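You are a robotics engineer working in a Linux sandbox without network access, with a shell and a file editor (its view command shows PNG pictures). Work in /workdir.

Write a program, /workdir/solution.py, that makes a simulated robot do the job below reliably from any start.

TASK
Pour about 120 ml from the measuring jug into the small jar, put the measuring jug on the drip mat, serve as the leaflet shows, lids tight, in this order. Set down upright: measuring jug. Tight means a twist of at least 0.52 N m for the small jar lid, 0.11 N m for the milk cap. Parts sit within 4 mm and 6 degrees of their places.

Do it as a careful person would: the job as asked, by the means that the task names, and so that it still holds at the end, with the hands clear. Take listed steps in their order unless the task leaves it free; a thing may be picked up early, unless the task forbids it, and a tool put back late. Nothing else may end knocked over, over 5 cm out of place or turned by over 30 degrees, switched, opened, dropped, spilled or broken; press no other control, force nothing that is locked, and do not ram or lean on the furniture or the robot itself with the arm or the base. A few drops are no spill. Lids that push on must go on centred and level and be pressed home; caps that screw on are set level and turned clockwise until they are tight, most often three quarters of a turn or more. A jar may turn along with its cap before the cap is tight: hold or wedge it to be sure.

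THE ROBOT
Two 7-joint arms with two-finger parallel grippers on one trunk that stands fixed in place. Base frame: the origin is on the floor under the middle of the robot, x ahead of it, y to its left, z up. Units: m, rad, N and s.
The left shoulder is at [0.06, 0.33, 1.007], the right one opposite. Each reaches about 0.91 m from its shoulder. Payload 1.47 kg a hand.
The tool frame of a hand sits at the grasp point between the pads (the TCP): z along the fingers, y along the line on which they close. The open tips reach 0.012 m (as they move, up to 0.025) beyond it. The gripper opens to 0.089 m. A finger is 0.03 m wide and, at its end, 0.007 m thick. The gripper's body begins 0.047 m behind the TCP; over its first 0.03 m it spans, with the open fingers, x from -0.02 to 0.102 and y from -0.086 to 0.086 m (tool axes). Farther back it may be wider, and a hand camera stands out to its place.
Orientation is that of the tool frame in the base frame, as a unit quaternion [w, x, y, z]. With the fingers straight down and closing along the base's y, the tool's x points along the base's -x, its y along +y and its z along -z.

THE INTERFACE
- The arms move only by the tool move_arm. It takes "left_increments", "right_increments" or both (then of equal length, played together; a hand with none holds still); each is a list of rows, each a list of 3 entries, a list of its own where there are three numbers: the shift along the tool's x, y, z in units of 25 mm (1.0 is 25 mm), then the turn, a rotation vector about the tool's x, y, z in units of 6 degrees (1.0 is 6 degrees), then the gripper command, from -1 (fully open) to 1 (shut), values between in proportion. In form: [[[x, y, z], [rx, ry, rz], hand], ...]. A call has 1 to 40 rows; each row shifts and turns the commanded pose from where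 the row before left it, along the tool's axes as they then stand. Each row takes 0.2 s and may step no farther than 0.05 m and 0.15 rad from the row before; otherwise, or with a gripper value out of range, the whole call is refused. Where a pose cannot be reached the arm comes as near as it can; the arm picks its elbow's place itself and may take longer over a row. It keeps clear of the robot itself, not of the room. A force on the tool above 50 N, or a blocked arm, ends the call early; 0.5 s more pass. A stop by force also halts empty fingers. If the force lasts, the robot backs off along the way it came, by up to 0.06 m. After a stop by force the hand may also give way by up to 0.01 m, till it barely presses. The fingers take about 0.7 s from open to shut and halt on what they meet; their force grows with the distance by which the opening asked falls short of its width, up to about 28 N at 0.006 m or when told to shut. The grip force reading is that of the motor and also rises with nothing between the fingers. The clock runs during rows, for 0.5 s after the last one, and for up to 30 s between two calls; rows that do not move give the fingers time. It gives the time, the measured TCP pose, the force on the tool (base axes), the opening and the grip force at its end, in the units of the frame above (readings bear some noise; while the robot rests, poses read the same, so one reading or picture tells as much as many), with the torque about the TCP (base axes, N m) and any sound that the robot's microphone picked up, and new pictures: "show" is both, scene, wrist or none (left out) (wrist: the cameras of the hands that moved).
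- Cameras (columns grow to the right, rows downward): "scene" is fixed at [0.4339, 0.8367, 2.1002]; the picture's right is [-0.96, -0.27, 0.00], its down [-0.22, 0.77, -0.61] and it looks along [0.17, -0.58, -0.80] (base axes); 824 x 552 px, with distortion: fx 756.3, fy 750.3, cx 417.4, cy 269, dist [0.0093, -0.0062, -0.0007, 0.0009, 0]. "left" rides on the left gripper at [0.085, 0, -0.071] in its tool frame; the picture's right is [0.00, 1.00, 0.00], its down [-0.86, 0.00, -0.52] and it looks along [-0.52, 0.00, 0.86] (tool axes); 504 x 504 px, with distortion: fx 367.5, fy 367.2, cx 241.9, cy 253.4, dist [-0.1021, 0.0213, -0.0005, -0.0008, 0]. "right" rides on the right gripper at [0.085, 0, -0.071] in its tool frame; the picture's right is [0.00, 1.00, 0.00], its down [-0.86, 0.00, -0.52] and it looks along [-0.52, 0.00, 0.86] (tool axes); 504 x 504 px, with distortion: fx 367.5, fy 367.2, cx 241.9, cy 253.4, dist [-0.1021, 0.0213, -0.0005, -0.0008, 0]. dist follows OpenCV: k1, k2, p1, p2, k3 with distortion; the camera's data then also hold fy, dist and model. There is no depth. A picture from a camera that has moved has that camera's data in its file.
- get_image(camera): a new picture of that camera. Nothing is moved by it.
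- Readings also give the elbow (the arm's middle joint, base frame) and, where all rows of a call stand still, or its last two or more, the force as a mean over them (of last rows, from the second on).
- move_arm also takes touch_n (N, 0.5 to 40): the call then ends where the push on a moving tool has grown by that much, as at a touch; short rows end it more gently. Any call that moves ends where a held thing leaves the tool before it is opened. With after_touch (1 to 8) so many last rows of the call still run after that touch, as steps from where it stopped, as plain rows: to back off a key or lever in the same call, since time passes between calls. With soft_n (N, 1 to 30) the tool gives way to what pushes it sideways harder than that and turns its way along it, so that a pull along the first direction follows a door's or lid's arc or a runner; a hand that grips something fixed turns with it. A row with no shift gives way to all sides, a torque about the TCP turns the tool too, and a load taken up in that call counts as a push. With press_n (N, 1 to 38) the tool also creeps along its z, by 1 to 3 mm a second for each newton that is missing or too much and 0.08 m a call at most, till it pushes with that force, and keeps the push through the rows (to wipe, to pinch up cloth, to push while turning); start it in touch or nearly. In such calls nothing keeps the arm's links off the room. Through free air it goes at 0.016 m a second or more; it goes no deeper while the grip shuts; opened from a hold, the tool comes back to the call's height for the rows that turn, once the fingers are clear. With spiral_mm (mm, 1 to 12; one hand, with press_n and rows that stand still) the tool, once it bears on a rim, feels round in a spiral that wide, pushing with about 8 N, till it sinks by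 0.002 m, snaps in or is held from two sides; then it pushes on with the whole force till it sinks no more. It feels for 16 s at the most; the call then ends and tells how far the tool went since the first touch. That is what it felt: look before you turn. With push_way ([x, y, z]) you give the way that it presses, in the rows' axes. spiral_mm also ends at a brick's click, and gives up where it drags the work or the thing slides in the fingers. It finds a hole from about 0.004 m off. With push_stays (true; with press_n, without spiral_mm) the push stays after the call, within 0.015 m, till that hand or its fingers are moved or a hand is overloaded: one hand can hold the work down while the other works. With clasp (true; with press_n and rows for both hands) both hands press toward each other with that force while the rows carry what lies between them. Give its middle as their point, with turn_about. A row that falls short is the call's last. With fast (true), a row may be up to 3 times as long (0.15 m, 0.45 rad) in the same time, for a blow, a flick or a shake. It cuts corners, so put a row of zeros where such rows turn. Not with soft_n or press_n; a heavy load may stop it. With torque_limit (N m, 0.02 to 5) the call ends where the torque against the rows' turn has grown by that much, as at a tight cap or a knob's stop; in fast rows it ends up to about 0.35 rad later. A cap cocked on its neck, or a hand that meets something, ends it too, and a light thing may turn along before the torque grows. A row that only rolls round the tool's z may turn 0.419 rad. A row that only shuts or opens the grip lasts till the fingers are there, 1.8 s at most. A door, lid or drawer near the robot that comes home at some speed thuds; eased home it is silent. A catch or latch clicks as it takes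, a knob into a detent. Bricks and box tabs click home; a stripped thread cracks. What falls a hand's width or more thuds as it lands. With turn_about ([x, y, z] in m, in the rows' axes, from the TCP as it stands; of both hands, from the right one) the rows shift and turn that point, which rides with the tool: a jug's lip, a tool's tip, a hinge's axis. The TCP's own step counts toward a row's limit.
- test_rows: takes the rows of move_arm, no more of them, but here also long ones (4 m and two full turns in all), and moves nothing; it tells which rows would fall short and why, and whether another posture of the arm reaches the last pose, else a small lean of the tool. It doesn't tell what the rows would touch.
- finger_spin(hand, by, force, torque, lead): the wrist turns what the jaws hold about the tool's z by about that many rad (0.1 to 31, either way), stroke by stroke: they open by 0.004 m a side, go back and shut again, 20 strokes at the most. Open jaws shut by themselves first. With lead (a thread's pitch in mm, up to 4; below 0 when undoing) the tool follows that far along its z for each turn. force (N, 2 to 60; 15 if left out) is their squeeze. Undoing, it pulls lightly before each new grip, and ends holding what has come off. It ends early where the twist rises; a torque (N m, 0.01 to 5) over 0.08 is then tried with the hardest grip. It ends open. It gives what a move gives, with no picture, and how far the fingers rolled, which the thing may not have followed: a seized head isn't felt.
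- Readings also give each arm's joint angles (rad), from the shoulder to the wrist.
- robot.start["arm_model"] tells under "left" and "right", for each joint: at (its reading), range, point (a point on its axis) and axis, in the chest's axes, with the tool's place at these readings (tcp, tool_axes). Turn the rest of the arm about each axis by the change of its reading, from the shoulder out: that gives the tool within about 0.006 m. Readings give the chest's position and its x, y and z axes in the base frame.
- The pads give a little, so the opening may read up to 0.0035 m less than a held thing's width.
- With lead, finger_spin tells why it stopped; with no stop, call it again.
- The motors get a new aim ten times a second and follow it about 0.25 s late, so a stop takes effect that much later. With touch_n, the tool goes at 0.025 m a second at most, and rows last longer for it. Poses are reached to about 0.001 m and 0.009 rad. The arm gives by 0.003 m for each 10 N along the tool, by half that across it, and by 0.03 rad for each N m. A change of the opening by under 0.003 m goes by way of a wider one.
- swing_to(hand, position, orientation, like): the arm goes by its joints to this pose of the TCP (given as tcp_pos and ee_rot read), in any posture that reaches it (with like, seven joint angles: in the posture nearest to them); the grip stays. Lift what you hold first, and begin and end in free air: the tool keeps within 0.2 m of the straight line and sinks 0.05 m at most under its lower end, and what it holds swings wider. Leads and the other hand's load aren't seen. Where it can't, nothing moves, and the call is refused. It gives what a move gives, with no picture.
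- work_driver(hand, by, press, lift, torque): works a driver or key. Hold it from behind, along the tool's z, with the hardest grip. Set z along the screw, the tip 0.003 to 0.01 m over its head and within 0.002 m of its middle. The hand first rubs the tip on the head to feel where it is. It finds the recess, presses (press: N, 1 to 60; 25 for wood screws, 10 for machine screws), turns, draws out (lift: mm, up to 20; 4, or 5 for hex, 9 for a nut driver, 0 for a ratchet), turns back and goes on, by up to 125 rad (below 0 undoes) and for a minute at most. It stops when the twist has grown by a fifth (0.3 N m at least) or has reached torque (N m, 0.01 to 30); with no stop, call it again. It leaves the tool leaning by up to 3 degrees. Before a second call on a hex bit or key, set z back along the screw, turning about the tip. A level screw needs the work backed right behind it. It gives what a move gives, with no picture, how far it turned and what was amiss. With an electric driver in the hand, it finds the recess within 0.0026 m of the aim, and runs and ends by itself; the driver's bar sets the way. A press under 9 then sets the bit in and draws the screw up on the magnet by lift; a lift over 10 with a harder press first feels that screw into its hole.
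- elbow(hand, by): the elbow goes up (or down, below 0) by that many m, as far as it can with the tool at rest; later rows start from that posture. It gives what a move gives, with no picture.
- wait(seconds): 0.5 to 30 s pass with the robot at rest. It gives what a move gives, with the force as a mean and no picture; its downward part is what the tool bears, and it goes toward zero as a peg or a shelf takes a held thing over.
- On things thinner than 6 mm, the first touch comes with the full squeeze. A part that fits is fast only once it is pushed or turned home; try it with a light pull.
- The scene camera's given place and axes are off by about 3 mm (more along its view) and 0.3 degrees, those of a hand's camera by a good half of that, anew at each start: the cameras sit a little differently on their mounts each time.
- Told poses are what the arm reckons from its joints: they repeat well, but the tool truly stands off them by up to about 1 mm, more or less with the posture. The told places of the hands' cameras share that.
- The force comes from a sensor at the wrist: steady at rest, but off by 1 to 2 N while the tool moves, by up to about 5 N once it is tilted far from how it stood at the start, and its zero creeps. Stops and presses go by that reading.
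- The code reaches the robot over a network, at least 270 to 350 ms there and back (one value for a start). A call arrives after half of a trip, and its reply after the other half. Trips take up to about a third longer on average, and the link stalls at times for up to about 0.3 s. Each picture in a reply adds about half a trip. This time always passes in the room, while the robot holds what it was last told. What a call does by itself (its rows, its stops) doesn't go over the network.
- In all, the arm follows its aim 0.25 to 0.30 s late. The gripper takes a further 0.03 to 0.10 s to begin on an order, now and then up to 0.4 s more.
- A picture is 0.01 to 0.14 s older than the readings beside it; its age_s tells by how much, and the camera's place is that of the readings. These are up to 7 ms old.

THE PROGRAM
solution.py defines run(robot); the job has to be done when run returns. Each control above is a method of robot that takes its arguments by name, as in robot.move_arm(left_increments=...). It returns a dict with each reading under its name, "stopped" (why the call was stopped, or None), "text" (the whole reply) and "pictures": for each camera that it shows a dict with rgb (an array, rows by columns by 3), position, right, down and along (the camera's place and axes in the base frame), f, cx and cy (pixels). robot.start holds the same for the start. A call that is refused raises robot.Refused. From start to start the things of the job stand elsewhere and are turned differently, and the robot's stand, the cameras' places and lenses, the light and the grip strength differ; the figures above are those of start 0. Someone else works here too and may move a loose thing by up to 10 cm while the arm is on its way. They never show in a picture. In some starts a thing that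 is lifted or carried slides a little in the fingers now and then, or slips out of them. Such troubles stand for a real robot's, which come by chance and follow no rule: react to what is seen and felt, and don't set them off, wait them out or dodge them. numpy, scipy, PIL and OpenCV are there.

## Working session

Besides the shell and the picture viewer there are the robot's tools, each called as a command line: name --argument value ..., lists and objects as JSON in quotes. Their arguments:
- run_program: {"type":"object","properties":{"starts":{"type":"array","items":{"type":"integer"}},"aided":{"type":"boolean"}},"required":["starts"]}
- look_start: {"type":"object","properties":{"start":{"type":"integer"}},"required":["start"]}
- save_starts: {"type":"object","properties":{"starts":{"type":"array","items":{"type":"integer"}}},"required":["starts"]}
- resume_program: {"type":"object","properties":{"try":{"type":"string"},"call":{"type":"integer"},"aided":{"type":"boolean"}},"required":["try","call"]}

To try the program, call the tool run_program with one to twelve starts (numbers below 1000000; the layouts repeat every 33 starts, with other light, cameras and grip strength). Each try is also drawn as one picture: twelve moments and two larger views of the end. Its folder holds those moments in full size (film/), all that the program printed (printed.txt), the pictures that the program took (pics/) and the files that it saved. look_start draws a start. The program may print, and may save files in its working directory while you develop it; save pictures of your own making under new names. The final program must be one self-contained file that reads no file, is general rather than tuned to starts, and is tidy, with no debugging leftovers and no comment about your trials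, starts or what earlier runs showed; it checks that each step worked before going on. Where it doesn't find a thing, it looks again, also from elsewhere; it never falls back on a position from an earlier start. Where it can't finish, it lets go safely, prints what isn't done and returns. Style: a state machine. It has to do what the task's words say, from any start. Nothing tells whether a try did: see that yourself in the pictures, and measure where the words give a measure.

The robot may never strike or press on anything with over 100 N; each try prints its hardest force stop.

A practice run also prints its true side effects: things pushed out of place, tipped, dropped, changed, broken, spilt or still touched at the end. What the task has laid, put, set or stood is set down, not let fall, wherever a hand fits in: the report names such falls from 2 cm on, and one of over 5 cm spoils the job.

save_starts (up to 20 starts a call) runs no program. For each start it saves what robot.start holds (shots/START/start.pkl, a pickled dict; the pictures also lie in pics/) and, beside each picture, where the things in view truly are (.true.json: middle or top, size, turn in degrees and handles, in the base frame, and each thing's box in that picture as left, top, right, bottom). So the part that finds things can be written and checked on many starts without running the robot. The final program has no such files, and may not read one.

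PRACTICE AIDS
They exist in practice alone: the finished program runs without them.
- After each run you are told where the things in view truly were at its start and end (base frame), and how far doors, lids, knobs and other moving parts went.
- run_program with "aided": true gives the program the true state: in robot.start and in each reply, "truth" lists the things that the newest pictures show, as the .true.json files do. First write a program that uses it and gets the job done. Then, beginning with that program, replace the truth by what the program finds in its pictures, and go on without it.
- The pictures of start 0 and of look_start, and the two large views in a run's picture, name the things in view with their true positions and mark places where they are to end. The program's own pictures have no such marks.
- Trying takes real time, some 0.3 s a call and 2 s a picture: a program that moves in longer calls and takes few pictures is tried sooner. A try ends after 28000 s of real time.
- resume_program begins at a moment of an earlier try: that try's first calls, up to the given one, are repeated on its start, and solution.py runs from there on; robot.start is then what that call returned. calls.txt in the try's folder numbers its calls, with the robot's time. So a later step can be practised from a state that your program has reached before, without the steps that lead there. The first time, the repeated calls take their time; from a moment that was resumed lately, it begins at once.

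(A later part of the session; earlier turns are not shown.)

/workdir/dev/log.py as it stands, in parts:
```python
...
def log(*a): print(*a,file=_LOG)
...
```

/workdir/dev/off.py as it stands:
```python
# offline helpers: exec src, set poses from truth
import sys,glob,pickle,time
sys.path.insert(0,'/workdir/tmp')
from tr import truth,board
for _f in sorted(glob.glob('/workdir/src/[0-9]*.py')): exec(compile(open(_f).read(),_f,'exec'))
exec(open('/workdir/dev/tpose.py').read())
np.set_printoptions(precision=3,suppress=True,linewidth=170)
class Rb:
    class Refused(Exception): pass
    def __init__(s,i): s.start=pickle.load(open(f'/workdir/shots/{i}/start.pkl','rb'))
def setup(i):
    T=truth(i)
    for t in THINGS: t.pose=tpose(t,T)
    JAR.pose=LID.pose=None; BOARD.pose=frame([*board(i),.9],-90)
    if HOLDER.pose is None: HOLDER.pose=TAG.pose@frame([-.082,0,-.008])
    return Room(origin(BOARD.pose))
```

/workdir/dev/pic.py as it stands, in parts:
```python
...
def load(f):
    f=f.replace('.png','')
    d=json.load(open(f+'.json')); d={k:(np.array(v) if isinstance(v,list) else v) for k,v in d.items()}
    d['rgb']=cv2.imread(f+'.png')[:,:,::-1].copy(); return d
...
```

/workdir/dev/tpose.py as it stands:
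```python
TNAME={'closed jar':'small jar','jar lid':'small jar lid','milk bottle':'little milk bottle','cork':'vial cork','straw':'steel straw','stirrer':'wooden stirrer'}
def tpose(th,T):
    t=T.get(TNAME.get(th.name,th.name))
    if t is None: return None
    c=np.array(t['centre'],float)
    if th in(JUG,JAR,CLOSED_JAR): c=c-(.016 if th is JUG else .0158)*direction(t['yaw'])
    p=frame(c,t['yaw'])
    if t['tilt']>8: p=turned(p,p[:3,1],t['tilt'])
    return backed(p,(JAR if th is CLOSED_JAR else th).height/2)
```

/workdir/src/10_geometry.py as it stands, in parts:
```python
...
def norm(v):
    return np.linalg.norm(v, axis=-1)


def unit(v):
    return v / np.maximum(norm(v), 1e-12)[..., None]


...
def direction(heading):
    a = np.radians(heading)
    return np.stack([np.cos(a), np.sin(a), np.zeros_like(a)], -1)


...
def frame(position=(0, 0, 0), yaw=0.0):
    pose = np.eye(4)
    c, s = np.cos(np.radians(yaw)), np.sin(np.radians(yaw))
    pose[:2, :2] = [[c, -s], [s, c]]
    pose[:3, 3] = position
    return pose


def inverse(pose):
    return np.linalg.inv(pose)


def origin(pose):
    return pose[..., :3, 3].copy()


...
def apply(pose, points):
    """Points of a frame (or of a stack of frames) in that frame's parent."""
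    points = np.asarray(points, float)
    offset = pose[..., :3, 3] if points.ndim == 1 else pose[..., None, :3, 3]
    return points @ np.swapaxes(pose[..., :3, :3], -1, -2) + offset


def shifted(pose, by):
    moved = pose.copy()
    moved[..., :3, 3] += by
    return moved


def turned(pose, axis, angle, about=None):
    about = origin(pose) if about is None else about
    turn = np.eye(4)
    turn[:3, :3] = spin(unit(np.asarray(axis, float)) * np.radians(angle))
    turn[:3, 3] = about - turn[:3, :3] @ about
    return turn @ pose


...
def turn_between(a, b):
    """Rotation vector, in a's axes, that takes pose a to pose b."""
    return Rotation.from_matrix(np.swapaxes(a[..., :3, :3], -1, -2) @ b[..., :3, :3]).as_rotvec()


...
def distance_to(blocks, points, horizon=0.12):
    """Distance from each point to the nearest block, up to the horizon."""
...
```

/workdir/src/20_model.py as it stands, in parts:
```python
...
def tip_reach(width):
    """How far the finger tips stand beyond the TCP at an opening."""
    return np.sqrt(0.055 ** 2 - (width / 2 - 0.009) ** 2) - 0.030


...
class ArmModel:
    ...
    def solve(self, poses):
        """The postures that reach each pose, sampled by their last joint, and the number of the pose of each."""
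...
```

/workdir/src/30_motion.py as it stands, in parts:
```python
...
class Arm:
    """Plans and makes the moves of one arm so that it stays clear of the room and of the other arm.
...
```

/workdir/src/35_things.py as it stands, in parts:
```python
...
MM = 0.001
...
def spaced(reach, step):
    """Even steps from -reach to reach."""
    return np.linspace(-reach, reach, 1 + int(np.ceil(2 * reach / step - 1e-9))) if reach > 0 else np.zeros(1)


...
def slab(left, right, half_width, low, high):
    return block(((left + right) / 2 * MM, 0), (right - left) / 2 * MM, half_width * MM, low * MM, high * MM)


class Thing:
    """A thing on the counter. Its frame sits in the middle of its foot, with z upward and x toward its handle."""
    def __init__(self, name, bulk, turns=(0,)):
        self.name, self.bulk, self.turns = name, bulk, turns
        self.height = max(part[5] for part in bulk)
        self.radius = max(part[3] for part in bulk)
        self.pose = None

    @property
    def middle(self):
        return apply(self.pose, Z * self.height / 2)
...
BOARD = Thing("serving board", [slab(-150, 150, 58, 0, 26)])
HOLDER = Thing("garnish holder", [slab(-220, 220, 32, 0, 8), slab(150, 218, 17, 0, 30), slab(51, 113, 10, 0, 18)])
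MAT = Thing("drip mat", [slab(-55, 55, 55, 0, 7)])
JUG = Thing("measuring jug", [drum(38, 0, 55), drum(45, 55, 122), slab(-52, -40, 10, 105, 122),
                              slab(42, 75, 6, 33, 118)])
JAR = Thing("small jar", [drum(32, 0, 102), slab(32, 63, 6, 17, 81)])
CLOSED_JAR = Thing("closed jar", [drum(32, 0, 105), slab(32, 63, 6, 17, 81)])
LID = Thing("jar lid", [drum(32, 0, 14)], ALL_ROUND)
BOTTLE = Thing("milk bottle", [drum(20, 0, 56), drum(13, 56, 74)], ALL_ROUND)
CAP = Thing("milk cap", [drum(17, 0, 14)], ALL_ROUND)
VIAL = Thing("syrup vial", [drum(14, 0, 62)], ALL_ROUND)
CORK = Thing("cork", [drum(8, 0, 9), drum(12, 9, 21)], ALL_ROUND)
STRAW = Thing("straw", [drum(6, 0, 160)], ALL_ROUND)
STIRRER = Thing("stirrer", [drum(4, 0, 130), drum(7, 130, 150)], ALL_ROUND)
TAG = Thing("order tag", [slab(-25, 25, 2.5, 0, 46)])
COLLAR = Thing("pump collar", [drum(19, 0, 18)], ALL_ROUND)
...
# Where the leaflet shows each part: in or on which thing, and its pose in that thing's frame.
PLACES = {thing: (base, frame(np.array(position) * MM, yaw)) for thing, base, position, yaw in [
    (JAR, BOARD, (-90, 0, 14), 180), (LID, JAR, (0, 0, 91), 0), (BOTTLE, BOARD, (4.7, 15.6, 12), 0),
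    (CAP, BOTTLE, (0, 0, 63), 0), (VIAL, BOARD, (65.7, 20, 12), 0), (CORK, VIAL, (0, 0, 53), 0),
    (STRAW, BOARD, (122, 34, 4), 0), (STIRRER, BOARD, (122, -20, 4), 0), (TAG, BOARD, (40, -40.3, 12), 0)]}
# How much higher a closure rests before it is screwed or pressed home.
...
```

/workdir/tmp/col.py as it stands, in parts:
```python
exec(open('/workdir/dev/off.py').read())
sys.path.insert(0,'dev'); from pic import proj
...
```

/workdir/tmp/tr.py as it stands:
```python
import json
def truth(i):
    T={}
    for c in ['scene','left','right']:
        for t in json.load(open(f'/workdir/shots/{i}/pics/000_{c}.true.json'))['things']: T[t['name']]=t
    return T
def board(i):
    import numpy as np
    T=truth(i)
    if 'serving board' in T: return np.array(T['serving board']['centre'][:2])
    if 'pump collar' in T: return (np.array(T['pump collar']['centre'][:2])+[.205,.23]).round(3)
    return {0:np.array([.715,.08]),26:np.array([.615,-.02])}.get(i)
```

View /workdir/tmp/m.png

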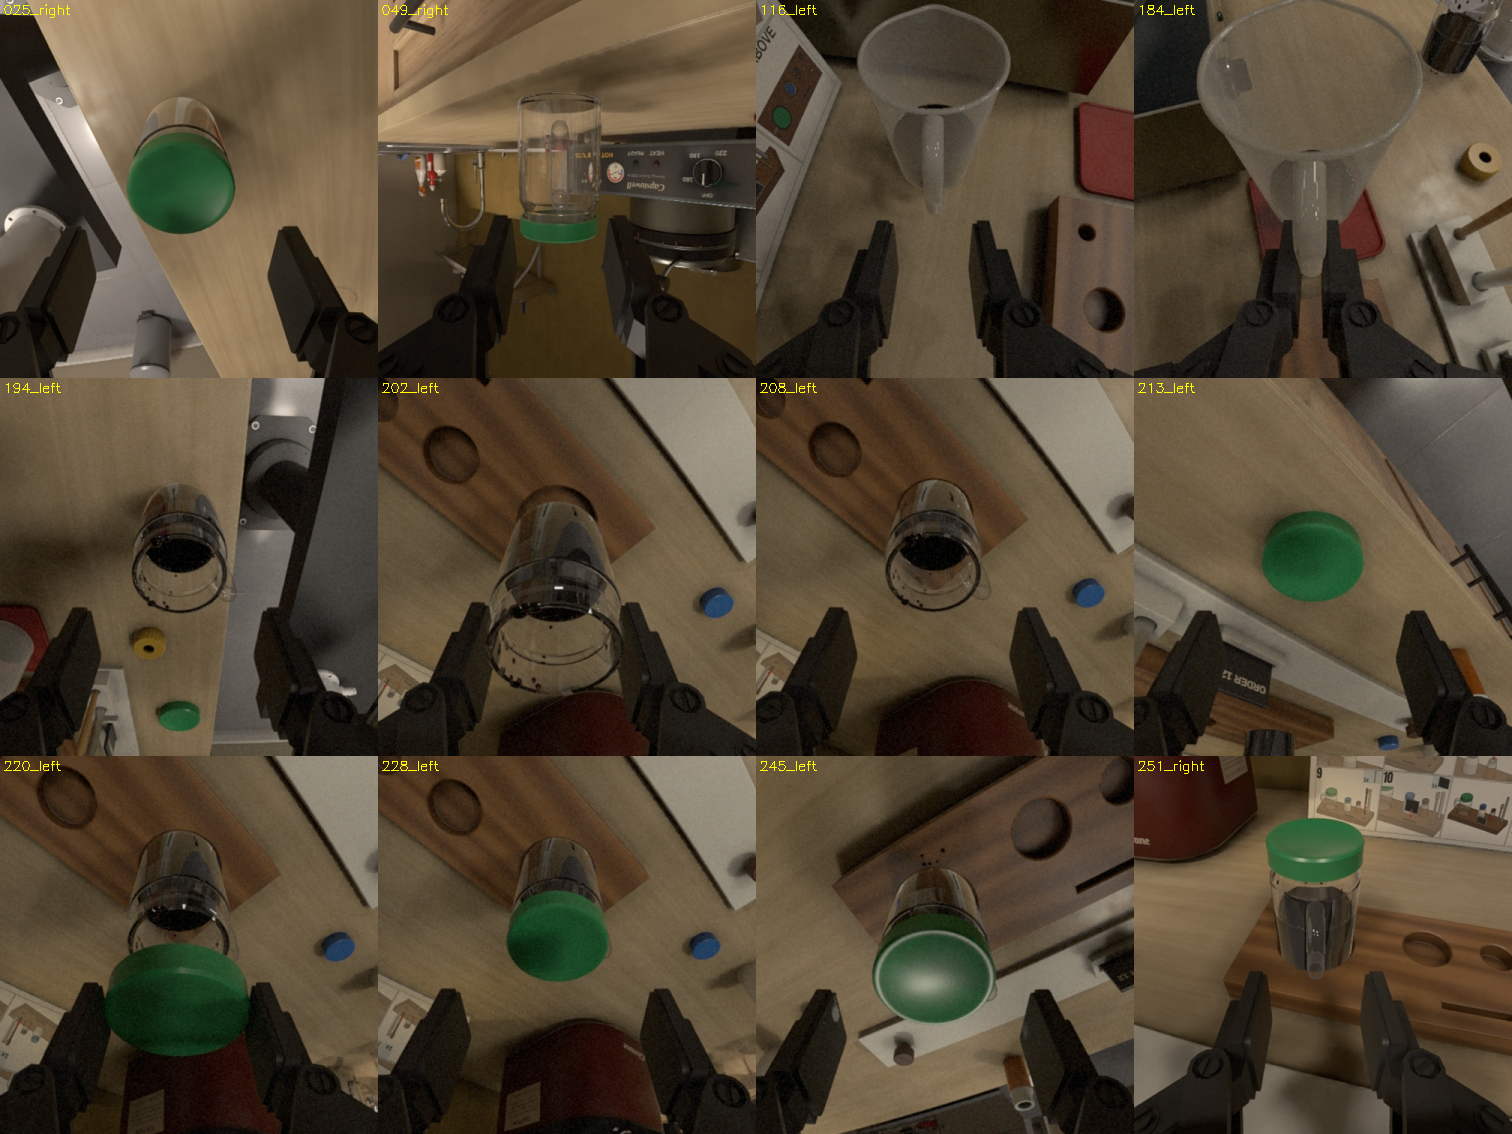

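```bash
cd /workdir && cat > src/38_looks.py <<'EOF'


# ---------------------------------------------------------------------------------------- how things look

# Colours, against that of the counter: log red over green, log blue over green, log brightness.
WHITE, CREAM, GREY, BLACK = (-0.13, 0.22, 0.3), (-0.09, 0.15, 0.35), (-0.08, 0.19, -0.4), (-0.1, 0.2, -1.0)
RED, GREEN, BLUE, YELLOW = (0.92, 0.1, -1.0), (-1.19, -0.27, -0.65), (-0.81, 0.82, -0.35), (0.1, -0.7, -0.2)
ORANGE, BROWN, TEAK, BIRCH = (0.42, -0.55, -0.6), (0.15, 0.02, -0.85), (0.23, -0.22, -0.55), (0.12, -0.21, -0.25)
STEEL = (-0.04, 0.1, -0.25)


def pieces(corners, step):
    """Middles and spans of the pieces that a chain of straight lines falls into."""
    corners = np.array(corners, float)
    counts = np.ceil(norm(np.diff(corners, axis=0)) / step).astype(int)
    stops = np.concatenate([np.linspace(a, b, count, endpoint=False)
                            for a, b, count in zip(corners, corners[1:], counts)] + [corners[-1:]])
    return (stops[1:] + stops[:-1]) / 2, np.diff(stops, axis=0)


class Look:
    """The lines and colours that a thing shows; it is described in mm.

    A line is a short piece of a cone's side: middle, span, radius (its sign picks the side) and slope.
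    A patch is a piece of surface: middle, normal times area, and colour. The core is where the thing's
    main colour is found however it lies: height, extent along the base's x and y, and colour.
    """

    def __init__(self, step, core):
        self.step, self.core = step, core
        self.lines, self.patches = np.zeros((0, 8)), np.zeros((0, 9))
        self.profile, self.boxes = None, []

    def add_lines(self, middles, spans, radii, slopes):
        radii, slopes = np.broadcast_arrays(radii, slopes, middles[:, 0])[:2]
        for side in (1, -1) if radii.any() else (1,):
            rows = np.column_stack([middles * MM, spans * MM, side * radii * MM, slopes])
            self.lines = np.concatenate([self.lines, rows])
        return self

    def add_patches(self, middles, normals, colour):
        self.patches = np.concatenate([self.patches, np.hstack(np.broadcast_arrays(middles * MM, normals, colour))])
        return self

    def wire(self, *corners, radius=0.0):
        return self.add_lines(*pieces(corners, self.step), radius, 0.0)

    def ring(self, radius, z, x=0.0, y=0.0):
        count = max(16, int(np.ceil(2 * np.pi * radius / min(self.step, 4))))
        return self.wire(*(x, y, z) + radius / np.cos(np.pi / count) * direction(np.linspace(0, 360, count + 1)))

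    def oblong(self, left, right, near, far, z, corner=1.0):
        for y in near, far:
            self.wire((left + corner, y, z), (right - corner, y, z))
        for x in left, right:
            self.wire((x, near + corner, z), (x, far - corner, z))
        return self

    def box(self, left, right, half, low, high, colour, corner=1.0):
        self.boxes.append(slab(left, right, half, low, high))
        x, y = np.meshgrid((left + right) / 2 + spaced((right - left) / 2 - 8, 20), spaced(half - 8, 20))
        self.add_patches(np.column_stack([x.ravel(), y.ravel(), high + 0 * x.ravel()]), Z, colour)
        return self.oblong(left, right, -half, half, high, corner)

    def wall(self, *profile, colour=None):
        """A turned surface; its profile is a list of radii and heights, anticlockwise round the material."""
        (radii, heights), (outward, upward) = (part.T for part in pieces(profile, self.step))
        steep = upward > 0
        self.add_lines(np.outer(heights[steep], Z), np.outer(upward[steep], Z), radii[steep],
                       outward[steep] / upward[steep])
        radial = direction(np.arange(0, 360, 30))
        for (radius, z), (out, up) in zip(*pieces(profile, 3 * self.step)) if colour else ():
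            self.add_patches(radius * radial + z * Z, radius * (up * radial - out * Z), colour)
        return self

    def solid(self, *profile):
        """Makes a turned body opaque."""
        self.profile = np.array(profile).T * MM
        return self

    def contains(self, points, margin):
        inside = distance_to(self.boxes, points, 0.01) < margin
        if self.profile is not None:
            radii, heights = self.profile
            z = points[..., 2]
            inside |= ((norm(points[..., :2]) < np.interp(z, heights, radii) + margin)
                       & (z > heights[0] - margin) & (z < heights[-1] + margin))
        return inside


def closure(look, radius, low, colour):
    top = low + 14
    return (look.solid((radius, low), (radius, top - 1), (radius - 1, top)).ring(radius, low).ring(radius - 0.3, top - 0.3)
            .wall((radius, low), (radius, top - 1), colour=colour).wall((radius - 2, top), (0, top), colour=colour))


def glass_jar(look):
    return (look.wall((32, 4), (32, 77)).ring(31.3, 0.7)
            .wire((34, 0, 76), (50, 0, 76), (57.5, 0, 68), (57.5, 0, 30), (50, 0, 22), (34, 0, 22), radius=5.5))


def serving_board():
    look = Look(5, (26, 116, 300, TEAK)).box(-150, 150, 58, 0, 26, TEAK).oblong(14, 66, -43.45, -37.15, 26)
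    for part, diameter in (JAR, 66.5), (BOTTLE, 42), (VIAL, 30), (STRAW, 13.5), (STIRRER, 9.5):
        look.ring(diameter / 2, 26, *PLACES[part][1][:2, 3] / MM)
    return look


LOOKS = {
    BOARD: serving_board(),
    HOLDER: Look(6, (8, 64, 440, WHITE)).box(-220, 220, 32, 0, 8, WHITE).box(150, 218, 16, 8, 30, WHITE)
    .box(52, 113, 9, 8, 18, WHITE),
    MAT: Look(5, (4, 110, 110, RED)).box(-55, 55, 55, 0, 6, RED, corner=10),
    JUG: Look(4, (20, 60, 60, GREY)).wall((33, 2), (36, 34), colour=GREY).wall((36, 34), (42.5, 116)).ring(32.7, 0.3)
    .ring(44.3, 121).wire((46, 0, 112), (62, 0, 112), (69, 0, 102), (69, 0, 38), radius=5),
    CLOSED_JAR: closure(glass_jar(Look(4, (100, 56, 56, GREEN))), 32, 91, GREEN),
    JAR: glass_jar(Look(4, None)).wall((28.5, 88), (28.5, 101)).ring(28.5, 102).ring(25.7, 102).ring(32, 78),
    LID: closure(Look(3, (10, 56, 56, GREEN)), 32, 0, GREEN).ring(29.5, 0),
    CAP: closure(Look(2.5, (10, 28, 28, BLUE)), 17, 0, BLUE).ring(14, 0),
    BOTTLE: Look(2.5, (22, 32, 32, CREAM)).solid((20, 0), (20, 47), (13, 59), (12.6, 74))
    .wall((20, 2), (20, 47), (13, 59), colour=CREAM).wall((12.6, 61), (12.6, 74), colour=WHITE)
    .ring(19.5, 0.5).ring(12.4, 74).ring(9, 74),
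    VIAL: Look(2.5, (16, 22, 22, ORANGE)).solid((14, 0), (14, 45), (11.6, 52), (11.6, 62))
    .wall((14, 1), (14, 44), colour=ORANGE).wall((14, 45), (11.6, 52), (11.6, 62), colour=WHITE)
    .ring(13.7, 0.3).ring(14, 45).ring(11.4, 62).ring(8.3, 62),
    CORK: Look(2, (13, 18, 18, BROWN)).solid((7.5, 0), (7.5, 8.9), (12, 9), (12, 21)).wall((7.5, 0), (7.5, 9))
    .wall((7.5, 9), (12, 9), (12, 21), (0, 21), colour=BROWN).ring(7.3, 0).ring(11.8, 9.1).ring(11.7, 20.7),
    COLLAR: Look(2.5, (14, 34, 34, YELLOW)).solid((19, 0), (19, 18)).wall((19, 0), (19, 18), (8, 18), colour=YELLOW)
    .ring(19, 0).ring(18.7, 17.7).ring(6.5, 18),
    STRAW: Look(4, (6, 10, 10, STEEL)).solid((6, 0), (6, 160)).wall((6, 0), (6, 160), colour=STEEL)
    .ring(6, 0).ring(5.2, 160),
    STIRRER: Look(3, (5, 8, 8, BIRCH)).solid((4, 0), (4, 129), (7, 131), (7, 150)).wall((4, 0), (4, 128), colour=BIRCH)
    .wall((7, 132), (7, 148), colour=BIRCH).ring(4, 0).ring(6.6, 149.6),
    TAG: Look(2.5, (5, 40, 40, BLACK)).box(-25, 25, 2.5, 0, 46, BLACK).oblong(-25, 25, -2.5, 2.5, 0)}
for corner_x, corner_y in itertools.product((-25, 25), (-2.5, 2.5)):
    LOOKS[TAG].wire((corner_x, corner_y, 1), (corner_x, corner_y, 45))
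    LOOKS[TAG].add_patches(np.array([(corner_x / 2, corner_y, z) for z in (8, 20)]), corner_y * Y, BLACK)
EOF
cat > src/40_vision.py <<'EOF'


# ------------------------------------------------------------------------------------------------- vision

RAY = np.cumsum(np.minimum(1.5 * 1.25 ** np.arange(40), 5)) * MM
# Two convex pieces of a finger, by their corners: half its breadth, out from the pad, back from the tip (mm).
FINGER_PIECES = [[(15.5, 0, 0), (15.5, 8, 0), (15.5, 0, 40), (15.5, 14, 40), (10, 18, 8)],
                 [(18, 3, 38), (18, 26, 30), (18, 50, 60), (18, 3, 50)]]


def sample(image, pixels):
    """An image's values at pixel positions; zero outside of it."""
    flat = pixels.reshape(-1, 2).astype(np.float32)
    sheet = np.zeros((len(flat) // 256 + 1, 256, 2), np.float32)
    sheet.reshape(-1, 2)[:len(flat)] = flat
    values = cv2.remap(image, sheet, None, cv2.INTER_LINEAR)
    return values.reshape((-1,) + image.shape[2:])[:len(flat)].reshape(pixels.shape[:-1] + image.shape[2:])


def blurred(image, sigma):
    return cv2.GaussianBlur(image, (0, 0), sigma)


class Picture:
    """A camera's picture, with its edges, its colours, and the parts of it that the robot itself covers."""

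    def __init__(self, data, correction=np.zeros(3)):
        self.axes = np.array([data["right"], data["down"], data["along"]], float)
        self.eye = np.array(data["position"], float) + correction @ self.axes
        self.focal = np.array([data["f"], data.get("fy", data["f"])])
        self.centre = np.array([data["cx"], data["cy"]])
        self.distortion = data.get("dist", np.zeros(5))
        self.rgb = np.asarray(data["rgb"], np.float32)
        self.tones = np.log(blurred(self.rgb, 1.2) + 6) @ np.array([[1, 0, 1 / 3], [-1, -1, 1 / 3], [0, 1, 1 / 3]], "f")
        self.counter_tone = None
        smooth = blurred(self.rgb, 0.7)
        self.slopes = [cv2.Sobel(smooth, -1, dx, 1 - dx, scale=1 / 8) for dx in (1, 0)]
        gx, gy = self.slopes
        xx, xy, yy = (blurred((a * b).sum(2), 0.8) for a, b in ((gx, gx), (gx, gy), (gy, gy)))
        self.faint = (3 * np.percentile(xx + yy, 30) + (blurred(self.rgb.mean(2), 3) / 50) ** 2).astype("f")
        self.edges = np.dstack([xx - yy, 2 * xy]) / (xx + yy + self.faint)[..., None]
        self.wide_edges = blurred(self.edges, 1.5)
        self.free_depth = np.full(self.rgb.shape[:2], 9, np.float32)

    def project(self, points):
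        local = (points - self.eye) @ self.axes.T
        depth = np.maximum(local[..., 2], 1e-3)
        x, y = np.clip(local[..., 0] / depth, -3, 3), np.clip(local[..., 1] / depth, -3, 3)
        k1, k2, p1, p2, k3 = self.distortion
        r = np.minimum(x * x + y * y, 1.5)
        gain = 1 + r * (k1 + r * (k2 + r * k3)) + 2 * (p1 * y + p2 * x)
        return np.stack([x * gain + p2 * r, y * gain + p1 * r], -1) * self.focal + self.centre

    def depth(self, points):
        return (points - self.eye) @ self.axes[2]

    def shows(self, points):
        depth = self.depth(points)
        return (depth > 0.03) & (depth < sample(self.free_depth, np.round(self.project(points))))

    def cover_balls(self, centres, radii):
        depths, pixels = self.depth(centres), self.project(centres)
        for i in np.argsort(-depths):
            if depths[i] > radii[i]:
                cv2.circle(self.free_depth, pixels[i].astype(int).tolist(), int(self.focal[0] * radii[i] / depths[i]) + 2,
                           float(depths[i] - radii[i]), -1)

    def cover_fingers(self, tool, width):
        for side, piece in itertools.product((-1, 1), FINGER_PIECES):
            corners = [(sign * half * MM, side * (width / 2 + out * MM), tip_reach(width) - back * MM)
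                       for half, out, back in piece for sign in (-1, 1)]
            if piece is FINGER_PIECES[1]:
                corners += [(x, side * y, -0.06) for x in (-0.02, 0.02) for y in (0.012, 0.07)]
            hull = cv2.convexHull(self.project(apply(tool, corners)).astype(np.int32))
            cv2.fillConvexPoly(self.free_depth, hull, 0)
            cv2.polylines(self.free_depth, [hull], True, 0, 5)

    def likeness(self, points, colours):
        """How well the picture's colours at points agree with the given ones, which glare may have paled."""
        colours = np.asarray(colours)
        miss = sample(self.tones, self.project(points)) - self.counter_tone - colours
        paling = (np.array(WHITE) - colours) * (0.5, 0.5, 0)
        share = np.clip((miss * paling).sum(-1) / ((paling ** 2).sum(-1) + 1e-6), -0.3, 1)
        miss = miss - share[..., None] * paling
        tolerance = 0.06 + 0.15 * norm(colours[..., :2])
        return np.exp(-0.5 * ((norm(miss[..., :2]) / tolerance) ** 2 + (miss[..., 2] / 0.5) ** 2))


class Outline:
    """The lines and patches of a thing that a picture would show if the thing had a given pose."""

    def __init__(self, thing, pose, picture, others):
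        look, self.picture = LOOKS[thing], picture
        eye = apply(inverse(pose), picture.eye)
        middles, spans, radii, slopes = np.split(look.lines, [3, 6, 7], 1)
        axes = unit(spans)
        along = ((eye - middles) * axes).sum(1, keepdims=True)
        toward = eye - middles - along * axes
        cosine = (abs(radii) + slopes * along) / np.maximum(norm(toward), 1e-9)[:, None]
        sine = np.sign(radii) * np.sqrt(np.maximum(1 - cosine ** 2, 0))
        outward = cosine * unit(toward) + sine * np.cross(axes, unit(toward))
        spots, normals, colours = np.split(look.patches, 3, 1)
        areas = (normals * unit(eye - spots)).sum(1) - 0.25 * norm(normals)
        points = np.concatenate([middles + abs(radii) * outward, spots])
        seen = np.concatenate([abs(cosine[:, 0]) < 1, areas > 0]) & picture.shows(apply(pose, points))
        rays = points[seen, None] + unit(eye - points[seen])[:, None] * RAY[:, None]
        hidden = look.contains(rays, -0.0003)
        for other, place in others:
            if self.in_line(picture.eye, thing, pose, other, place):
                hidden |= LOOKS[other].contains(apply(inverse(place) @ pose, rays), 0.0)
        seen[seen] = ~hidden.any(1)
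        points, lines, patches = apply(pose, points), seen[:len(middles)], seen[len(middles):]
        self.points, self.spots = points[:len(middles)][lines], points[len(middles):][patches]
        self.colours, self.areas = colours[patches], areas[patches] / (areas[patches].sum() + 1e-9)
        spans = (spans + slopes * outward * norm(spans)[:, None])[lines] @ pose[:3, :3].T
        strokes = picture.project(self.points + spans / 2) - picture.project(self.points - spans / 2)
        self.lengths, self.normals = norm(strokes), unit(strokes[:, ::-1] * (1, -1))

    @staticmethod
    def in_line(eye, thing, pose, other, place):
        a, b = apply(pose, Z * thing.height / 2) - eye, apply(place, Z * other.height / 2) - eye
        return norm(unit(a) - unit(b)) < thing.extent / norm(a) + other.extent / norm(b)

    def agreement(self, shifts, roughly=False):
        """The share of the lines that lie on edges, and of the patches that have their colour, for each shift."""
        nx, ny = self.normals.T
        wanted = np.column_stack([nx * nx - ny * ny, 2 * nx * ny]) * self.lengths[:, None] / (self.lengths.sum() + 1e-9)
        edges = self.picture.wide_edges if roughly else self.picture.edges
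        lines = (sample(edges, self.picture.project(self.points + shifts[:, None])) * wanted).sum((1, 2))
        if not len(self.spots):
            return lines, lines
        return lines, self.picture.likeness(self.spots + shifts[:, None], self.colours) @ self.areas

    def misses(self, reach):
        """For each line, how many pixels off the best edge within reach is, and how clear that edge is."""
        picture, steps = self.picture, np.arange(-reach - 1, reach + 1.1, 0.5)
        pixels = picture.project(self.points)
        across = pixels[:, None] + steps[:, None] * self.normals[:, None]
        along = (self.normals[:, ::-1] * (1, -1) * np.clip(self.lengths / 3, 0.7, 2)[:, None])[:, None]
        gx, gy = (sum(sample(slope, across + k * along) for k in (-1, 0, 1)) / 3 for slope in picture.slopes)
        nx, ny = self.normals.T[:, :, None, None]
        strength, skew = norm(gx * nx + gy * ny), norm(gx * ny - gy * nx)
        before, here, after = strength[:, :-2], strength[:, 1:-1], strength[:, 2:]
        peaks = here * ((here >= before) & (here > after) & (here > 1.5 * skew[:, 1:-1]))
        best = np.arange(len(pixels)), np.argmax(np.sqrt(peaks) * np.exp(-(steps[1:-1] / reach) ** 2), 1)
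        fraction = (after - before)[best] / np.maximum(2 * (2 * here - before - after)[best], 1e-6)
        clarity = peaks[best] ** 2 / (peaks[best] ** 2 + sample(picture.faint, pixels) + 1e-6)
        return steps[1:-1][best[1]] + 0.5 * np.clip(fraction, -0.5, 0.5), clarity

    def rates(self, pivot):
        """How many pixels each line moves across itself as the thing shifts, and as it turns about a point."""
        pixels = self.picture.project(self.points)
        shifts = np.stack([((self.picture.project(self.points + 1e-5 * axis) - pixels) * self.normals).sum(1) / 1e-5
                           for axis in (X, Y, Z)], 1)
        return np.hstack([shifts, np.cross(self.points - pivot, shifts)])


class Freedom:
    """How far a pose may be off: shifts (mm) along, and turns (degrees) about, the axes of a frame."""

    def __init__(self, shifts, turns, axes=np.eye(3), pivot=None):
        both = np.kron(np.eye(2), axes)
        self.stiffness = both @ np.diag(np.concatenate([np.array(shifts) * MM, np.radians(turns)]) ** -2) @ both.T
        self.pivot = pivot


RESTING = Freedom((30, 30, 0.3), (0.15, 0.15, 20))
LEANING = Freedom((30, 30, 6), (15, 15, 20))


class Match:
    """How well pictures bear out a pose of a thing."""

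    def __init__(self, pose, outlines):
        self.pose = pose
        lengths = np.array([outline.lengths.sum() for outline in outlines])
        lines, colours = np.array([outline.agreement(np.zeros((1, 3))) for outline in outlines]).reshape(-1, 2).T
        self.length = lengths.sum()
        self.lines, self.colours = lines @ lengths / (self.length + 20), colours @ lengths / (self.length + 20)
        self.quality = 0.7 * self.lines + 0.3 * self.colours
        self.evidence = (self.quality - 0.3) * np.sqrt(self.length)


class Finder:
    """Fits one thing's pose to a set of pictures; others lists the things that may hide it, with their poses."""

    def __init__(self, thing, pictures, others):
        self.thing, self.pictures, self.others = thing, pictures, others

    def outlines(self, pose):
        outlines = [Outline(self.thing, pose, picture, self.others) for picture in self.pictures]
        return [outline for outline in outlines if len(outline.points)]

    def match(self, pose):
        return Match(pose, self.outlines(pose))

    def scan(self, poses, shifts):
        """The poses, each moved by the shift that suits it best; the likeliest first."""
        found = []
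        for pose in poses:
            total, length = np.zeros(len(shifts)), 20
            for outline in self.outlines(pose):
                lines, colours = outline.agreement(shifts, roughly=True)
                total += (0.75 * lines + 0.25 * colours - 0.2) * outline.lengths.sum()
                length += outline.lengths.sum()
            found.append((total.max() / np.sqrt(length), shifted(pose, shifts[np.argmax(total)])))
        return [pose for _, pose in sorted(found, key=lambda entry: -entry[0])]

    def refine(self, pose, freedom=RESTING, expected=None, reaches=(5, 4, 3, 2.5, 2)):
        """Draws the outline onto the pictures' edges, by least squares."""
        expected = pose if expected is None else expected
        anchor = Z * self.thing.height / 2 if freedom.pivot is None else apply(inverse(expected), freedom.pivot)
        for reach in reaches:
            outlines, pivot = self.outlines(pose), apply(pose, anchor)
            if not outlines:
                break
            misses, clarity = np.hstack([outline.misses(reach) for outline in outlines])
            rates = np.concatenate([outline.rates(pivot) for outline in outlines])
            trust = clarity * np.concatenate([outline.lengths for outline in outlines]) / 8
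            drift = np.concatenate([pivot - apply(expected, anchor), expected[:3, :3] @ turn_between(expected, pose)])
            step = np.zeros(6)
            for scale in reach, reach / 2, reach / 3:
                weighted = rates.T * trust / (1 + ((misses - rates @ step) / scale) ** 2)
                step = np.linalg.solve(weighted @ rates + freedom.stiffness,
                                       weighted @ misses - freedom.stiffness @ drift)
            pose = shifted(turned(pose, step[3:], np.degrees(norm(step[3:])), pivot), step[:3])
        return self.match(pose)


def patch_of(reach, step, across=X, along=Y):
    """Shifts that fill a disc."""
    return np.array([a * across + b * along for a, b in itertools.product(spaced(reach, step), repeat=2)
                     if np.hypot(a, b) < reach + step / 2])
EOF
python3 - <<'EOF'
s=open('/workdir/src/35_things.py').read()
s=s.replace("""        self.pose = None

    @property
    def middle""","""        self.extent = max(norm(np.array([abs(part[0]) + part[2], part[3], self.height / 2])) for part in bulk)
        self.pose = None

    @property
    def middle""")
s=s.replace("(TAG, BOARD, (40, -40.3, 12), 0)","(TAG, BOARD, (40, -40.3, 14), 0)").replace("(CORK, VIAL, (0, 0, 53), 0)","(CORK, VIAL, (0, 0, 52.7), 0)")
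open('/workdir/src/35_things.py','w').write(s)
EOF
cat > dev/vis.py <<'EOF'
# offline vision helpers
exec(open('/workdir/dev/off.py').read())
import json,os,re
CAM=None
def tool_of(d):
    A=np.array([d['right'],d['down'],d['along']],float); c,s=np.cos(np.radians(31)),np.sin(np.radians(31))
    M=np.array([[0,1,0],[-c,0,-s],[-s,0,c]]); p=np.eye(4); p[:3,:3]=A.T@M; p[:3,3]=np.array(d['position'])-p[:3,:3]@[.085,0,-.071]; return p
def rawpic(f):
    f=f.replace('.png',''); d=json.load(open(f+'.json')); d['rgb']=cv2.imread(f+'.png')[:,:,::-1].copy(); return d
def draw(pic,items,s=2,g=.7,crop=None,mask=False,size=None,text=''):
    im=(255*(pic.rgb[:,:,::-1]/255.)**g).astype(np.uint8)
    if mask: im[pic.free_depth<8]=im[pic.free_depth<8]//2+np.array([60,0,0],np.uint8)
    o=np.zeros(2)
    if crop is not None:
        P=np.concatenate([pic.project(ol.points) for ol in items]) if crop is True else pic.project(crop)
        if not len(P): P=np.array([[0,0],[500,500]])
        c=(P.min(0)+P.max(0))/2; h=(P.max(0)-P.min(0)).max()/2*1.15+10; o=c-h; s=size/(2*h)
        im=cv2.warpAffine(im,np.array([[s,0,-s*o[0]],[0,s,-s*o[1]]]),(size,size),flags=cv2.INTER_CUBIC)
    else: im=cv2.warpAffine(im,np.array([[s,0,0],[0,s,0.]]),(int(im.shape[1]*s),int(im.shape[0]*s)),flags=cv2.INTER_CUBIC)
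    for ol in items:
        for p in pic.project(ol.points): cv2.circle(im,tuple(np.round((p-o)*s*16).astype(int).tolist()),11,(0,255,255),-1,cv2.LINE_AA,4)
    cv2.putText(im,text,(2,12),0,.42,(255,255,0),1)
    return im
def sheet(ims,cols,f='/workdir/tmp/m.png'):
    H=max(i.shape[0] for i in ims);W=max(i.shape[1] for i in ims); ims=[np.pad(i,((0,H-i.shape[0]),(0,W-i.shape[1]),(0,0))) for i in ims]
    while len(ims)%cols: ims.append(ims[0]*0)
    cv2.imwrite(f,np.vstack([np.hstack(ims[i:i+cols]) for i in range(0,len(ims),cols)]))
EOF
cat runs/010_start25/pics/049_right.json; python3 - <<'EOF'
exec(open('/workdir/dev/vis.py').read())
np.set_printoptions(precision=4)
for i in (0,1,2,3,4):
    st=Rb(i).start
    for h in('left','right'):
        a=Arm(Rb(i),h,st); d=st['pictures'][h]; p=a.pose
        print(apply(inverse(p),d['position']),np.array(d['along'])@p[:3,:3],np.array(d['right'])@p[:3,:3],d['f'],d['cx'],d['cy'],a.width)
EOF
```

```text
{"position": [0.2188, 0.001, 0.9465], "right": [0.7081, 0.7061, 0.0013], "down": [-0.0742, 0.0728, 0.9946], "along": [0.7022, -0.7043, 0.1039], "f": 367.5, "cx": 241.9, "cy": 253.4, "fy": 367.2, "dist": [-0.1021, 0.0213, -0.0005, -0.0008, 0], "model": "radial", "age_s": 0.03}[ 0.085  -0.0001 -0.0702] [-0.5159  0.0003  0.8567] [0.001  1.     0.0003] 367.5 241.9 253.4 0.0888
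[ 0.0857 -0.0012 -0.0706] [-0.5164 -0.0003  0.8563] [0.0001 1.     0.0003] 367.5 241.9 253.4 0.0888
[ 0.0851  0.0002 -0.0702] [-0.5166 -0.0015  0.8562] [-0.0008  1.      0.0013] 367.5 241.9 253.4 0.0888
[ 0.0859  0.0002 -0.0708] [-0.5167 -0.0007  0.8562] [-0.      1.      0.0009] 367.5 241.9 253.4 0.0888
[ 0.0854  0.0001 -0.0706] [-0.5167  0.0001  0.8561] [-0.0011  1.     -0.0009] 367.5 241.9 253.4 0.0888
[ 0.0858  0.0003 -0.0706] [-0.5169  0.0006  0.8562] [ 0.0001  1.     -0.0006] 367.5 241.9 253.4 0.0888
[ 0.0851  0.0002 -0.07  ] [-0.5173 -0.0004  0.8558] [0.0001 1.     0.0005] 367.5 241.9 253.4 0.0887
[ 0.0852  0.0011 -0.0709] [-0.5167  0.      0.8562] [0.0003 1.     0.0003] 367.5 241.9 253.4 0.0887
[ 0.085  -0.0001 -0.0703] [-0.5176 -0.0013  0.8557] [0.0007 1.     0.0019] 367.5 241.9 253.4 0.0889
[ 0.0853 -0.0007 -0.0707] [-0.5177 -0.0007  0.8556] [0.0013 1.     0.0016] 367.5 241.9 253.4 0.0889
```

```bash
cd /workdir && cat >> dev/vis.py <<'EOF'
def runpics(run):
    """[(file, hand, tcp, width, truth dict, context)] for the logged shots of an experiment run"""
    out=[]; last={}; files=sorted(f for f in glob.glob(f'/workdir/runs/{run}/pics/*.png') if '/000_' not in f); L=open(f'/workdir/runs/{run}/log.txt').read().split('\n')
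    n=sum(l.startswith('PIC') for l in L); files=files[len(files)-n:]
    for l in L:
        m=re.match(r'[\d.]+ ([lr]) (\S+) .*?(\[.*?\]) \[.*?\] \[.*?\] ([\d.]+)',l)
        if m: last[m[1]]=(np.array(eval(m[3])),float(m[4]),m[2])
        if l.startswith('PIC'):
            _,k,h=l.split(); k=int(k); out.append((files[k-1],h,*last[h[0]],{t['name']:t for t in json.load(open(f'/workdir/runs/{run}/truth{k:03d}.json'))}))
    return out
EOF
python3 - <<'EOF'
exec(open('/workdir/dev/vis.py').read())
np.set_printoptions(precision=2)
for run in('008_start15','010_start25'):
  for hand in 'left','right':
    v=np.array([(np.array(rawpic(f)['position'])-tcp)@tool_of(rawpic(f))[:3,:3]*1000 for f,h,tcp,w,ctx,T in runpics(run) if h==hand]); print(run,hand,v.mean(0),v.std(0))
ims=[Rb(i).start['pictures'][h]['rgb'].astype(float) for i in range(33) for h in('left','right')]
m=np.mean(ims,0)[280:,:,::-1]; m=np.clip(255*(m/130)**.7,0,255)
row=np.hstack([np.clip(255*(ims[k][295:400,30:130,::-1]/130)**.7,0,255) for k in range(10)])
cv2.imwrite('tmp/m.png',np.vstack([cv2.resize(m,(1500,667)),cv2.resize(row,(1500,157))]))
EOF
```

```text
008_start15 left [ 84.83  -0.07 -70.34] [0.23 0.21 0.24]
008_start15 right [ 85.26   0.97 -70.65] [0.45 0.44 0.51]
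010_start25 left [ 84.84   0.17 -70.52] [0.18 0.31 0.27]
010_start25 right [ 84.74   0.37 -70.95] [0.24 0.51 0.35][ WARN:0@2.851] global loadsave.cpp:1063 imwrite_ Unsupported depth image for selected encoder is fallbacked to CV_8U.
```

View /workdir/tmp/m.png

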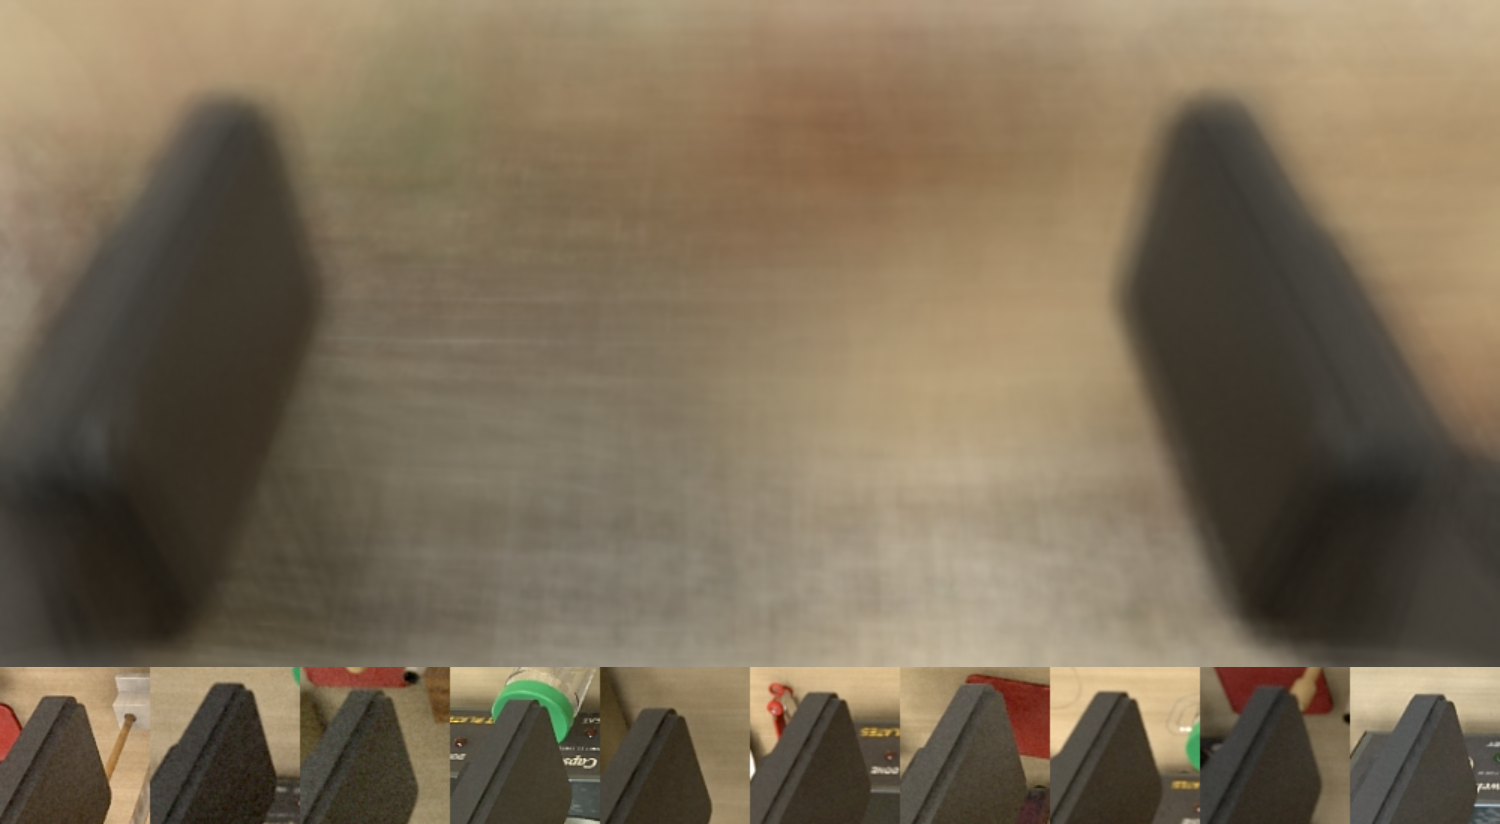

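```bash
cd /workdir && python3 - <<'EOF'
import re,numpy as np
for run in('008_start15','010_start25'):
    last={}; D={}
    for l in open(f'runs/{run}/log.txt'):
        m=re.match(r'[\d.]+ ([lr]) (\S+) .*?(\[.*?\]) \[.*?\] \[.*?\] ([\d.]+)',l)
        if not m: continue
        p=np.array(eval(m[3]))
        if m[2].endswith('close_on/grip') or (' n0 ' in l and 'pour' in m[2] and 'travel' not in m[2]):
            D.setdefault(last[m[1]][1].split('/')[-1],[]).append(round(np.linalg.norm(p-last[m[1]][0])*1000,1))
        last[m[1]]=(p,m[2])
    print({k:list(map(float,v)) for k,v in D.items()})
EOF
grep -n -A12 'hover/go/travel' runs/008_start15/log.txt | sed -n '1,40p' | cut -c1-150; grep -rn "get_image" runs/00[3-7]*/printed.txt | head -3
```

```text
{'travel': [0.2, 0.2, 0.3, 0.8, 0.4, 0.4, 0.1]}
{'travel': [0.3, 0.2, 0.3, 0.1, 0.9], 'move': [1.2, 0.1, 0.1, 0.3, 0.1, 0.8, 0.4, 0.2, 0.2, 0.5, 0.1]}
```

```bash
cd /workdir && cat > tmp/fing.py <<'EOF'
exec(open('/workdir/dev/vis.py').read())
np.set_printoptions(precision=2)
FINGERS=Thing("open fingers",[slab(-15,15,52,0,12)])
pics=[];M=[]
for i in range(33):
    r=Rb(i)
    for h in('left','right'):
        d=r.start['pictures'][h]; a=Arm(r,h,r.start); p=a.pose
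        M.append([*apply(inverse(p),d['position'])*1000,*(np.array(d['along'])@p[:3,:3])*1000,d['f'],d['cx'],d['cy'],a.width*1000])
        c,s=np.cos(np.radians(31.12)),np.sin(np.radians(31.12))
        d=dict(d,position=[.085,0,-.0706],right=[0,1,0],down=[-c,0,-s],along=[-s,0,c]); pics.append(Picture(d))
print(np.mean(M,0),np.std(M,0))
S=np.array([[(11,45,11.5),(-11,45,11.5)],[(-14,45,7),(-14,45,-18)],[(15,47.5,12),(15,50,12)],[(15,51.5,9),(15,51.5,2)]],float)
DIR=[Y,X,Z,Y]
free=Freedom((3,3,3),(.01,.01,.01))
for it in range(4):
    L=Look(2,None)
    for s in(1,-1):
        for seg in S: L.wire(*(seg*(1,s,1)))
    LOOKS[FINGERS]=L; T=[];R=[];Q=[]
    for pic in pics:
        f=Finder(FINGERS,[pic],[]); p=f.scan([frame(pic.axes[2]*k) for k in(-.003,0,.003)],patch_of(.006,.0007,*pic.axes[:2]))[0]
        m=f.refine(p,free,frame()); o=f.outlines(m.pose)[0]; T.append(origin(m.pose)*1000); Q.append(m.lines)
        if len(o.points)==len(L.lines):
            r,c=o.misses(4); R.append(np.where(c>.6,r,np.nan)); rates=o.rates(np.zeros(3))[:,:3]/1000
    T=np.array(T); R=np.array(R); r=np.nanmedian(R,0); print('T',T.mean(0),T.std(0),abs(T).max(0),'Q',np.percentile(Q,[0,10,50]),len(R),np.nanstd(R)); P=L.lines[:,:3]*1000; n=len(P)//2; k=0
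    for j,seg in enumerate(S):
        c=int(np.ceil(norm(seg[1]-seg[0])/2)); t=(np.arange(c)+.5)/c
        e=(r[k:k+c]/(rates[k:k+c]@DIR[j])+r[n+k:n+k+c]/(rates[n+k:n+k+c]@(DIR[j]*(1,-1,1))))/2; k+=c
        a,b=np.polyfit(t,e,1) if c>2 else (0,e.mean()); seg[0]+=b*DIR[j]; seg[1]+=(a+b)*DIR[j]
        if it==3: print(e)
print(S,'mean shift',T.mean(0),T[::2].mean(0),T[1::2].mean(0))
ims=[]
for k in np.argsort(Q)[[0,1,30]]:
    pic=pics[k]; o=Outline(FINGERS,frame(T[k]/1000),pic,[]); pic.cover_fingers(frame(T[k]/1000),.0888); ims.append(draw(pic,[o],1.5,mask=True)[420:])
for f,h,tcp,w,ctx,_ in [runpics('008_start15')[k] for k in(7,10,-5)]:
    d=rawpic(f); pic=Picture(d); pic.cover_fingers(tool_of(d),w); ims.append(draw(pic,[],1.5,mask=True)[400:])
sheet(ims,2)
EOF
time python3 tmp/fing.py
```

```text
[  85.06    0.06  -70.4  -517.02   -0.04  855.98  367.5   241.9   253.4    88.79] [0.59 0.61 0.28 0.82 1.01 0.48 0.   0.   0.   0.07]
T [-1.3   0.07  0.45] [1.41 1.09 1.92] [4.76 2.92 4.73] Q [0.43 0.5  0.6 ] 66 0.5970189238585827
T [-1.2   0.07  0.45] [1.43 1.08 1.88] [4.65 2.92 4.73] Q [0.42 0.57 0.68] 66 0.9581295966942419
T [-1.26  0.08  0.47] [1.44 1.08 1.9 ] [4.81 2.94 4.73] Q [0.42 0.57 0.71] 66 0.4068463471062671
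T [-1.25  0.08  0.47] [1.45 1.08 1.91] [4.82 2.94 4.72] Q [0.42 0.58 0.71] 66 0.41648659776955294
[ 0.   -0.01  0.    0.01  0.01 -0.    0.01 -0.01 -0.01  0.01  0.    0.  ]
[-0.03  0.02 -0.    0.01  0.   -0.01 -0.03 -0.02 -0.01 -0.01  0.    0.02 -0.  ]
[-0.02  0.02]
[-0.01 -0.   -0.01 -0.01]
[[[ 11.    45.02  11.5 ]
  [-11.    45.05  11.5 ]]

 [[-14.11  45.     7.  ]
  [-14.19  45.   -18.  ]]

 [[ 15.    47.5   12.24]
  [ 15.    50.    12.24]]

 [[ 15.    53.37   9.  ]
  [ 15.    53.35   2.  ]]] mean shift [-1.25  0.08  0.47] [-1.26  0.    0.26] [-1.25  0.17  0.69]
real	0m7.719s
user	0m6.272s
sys	0m1.217s
```

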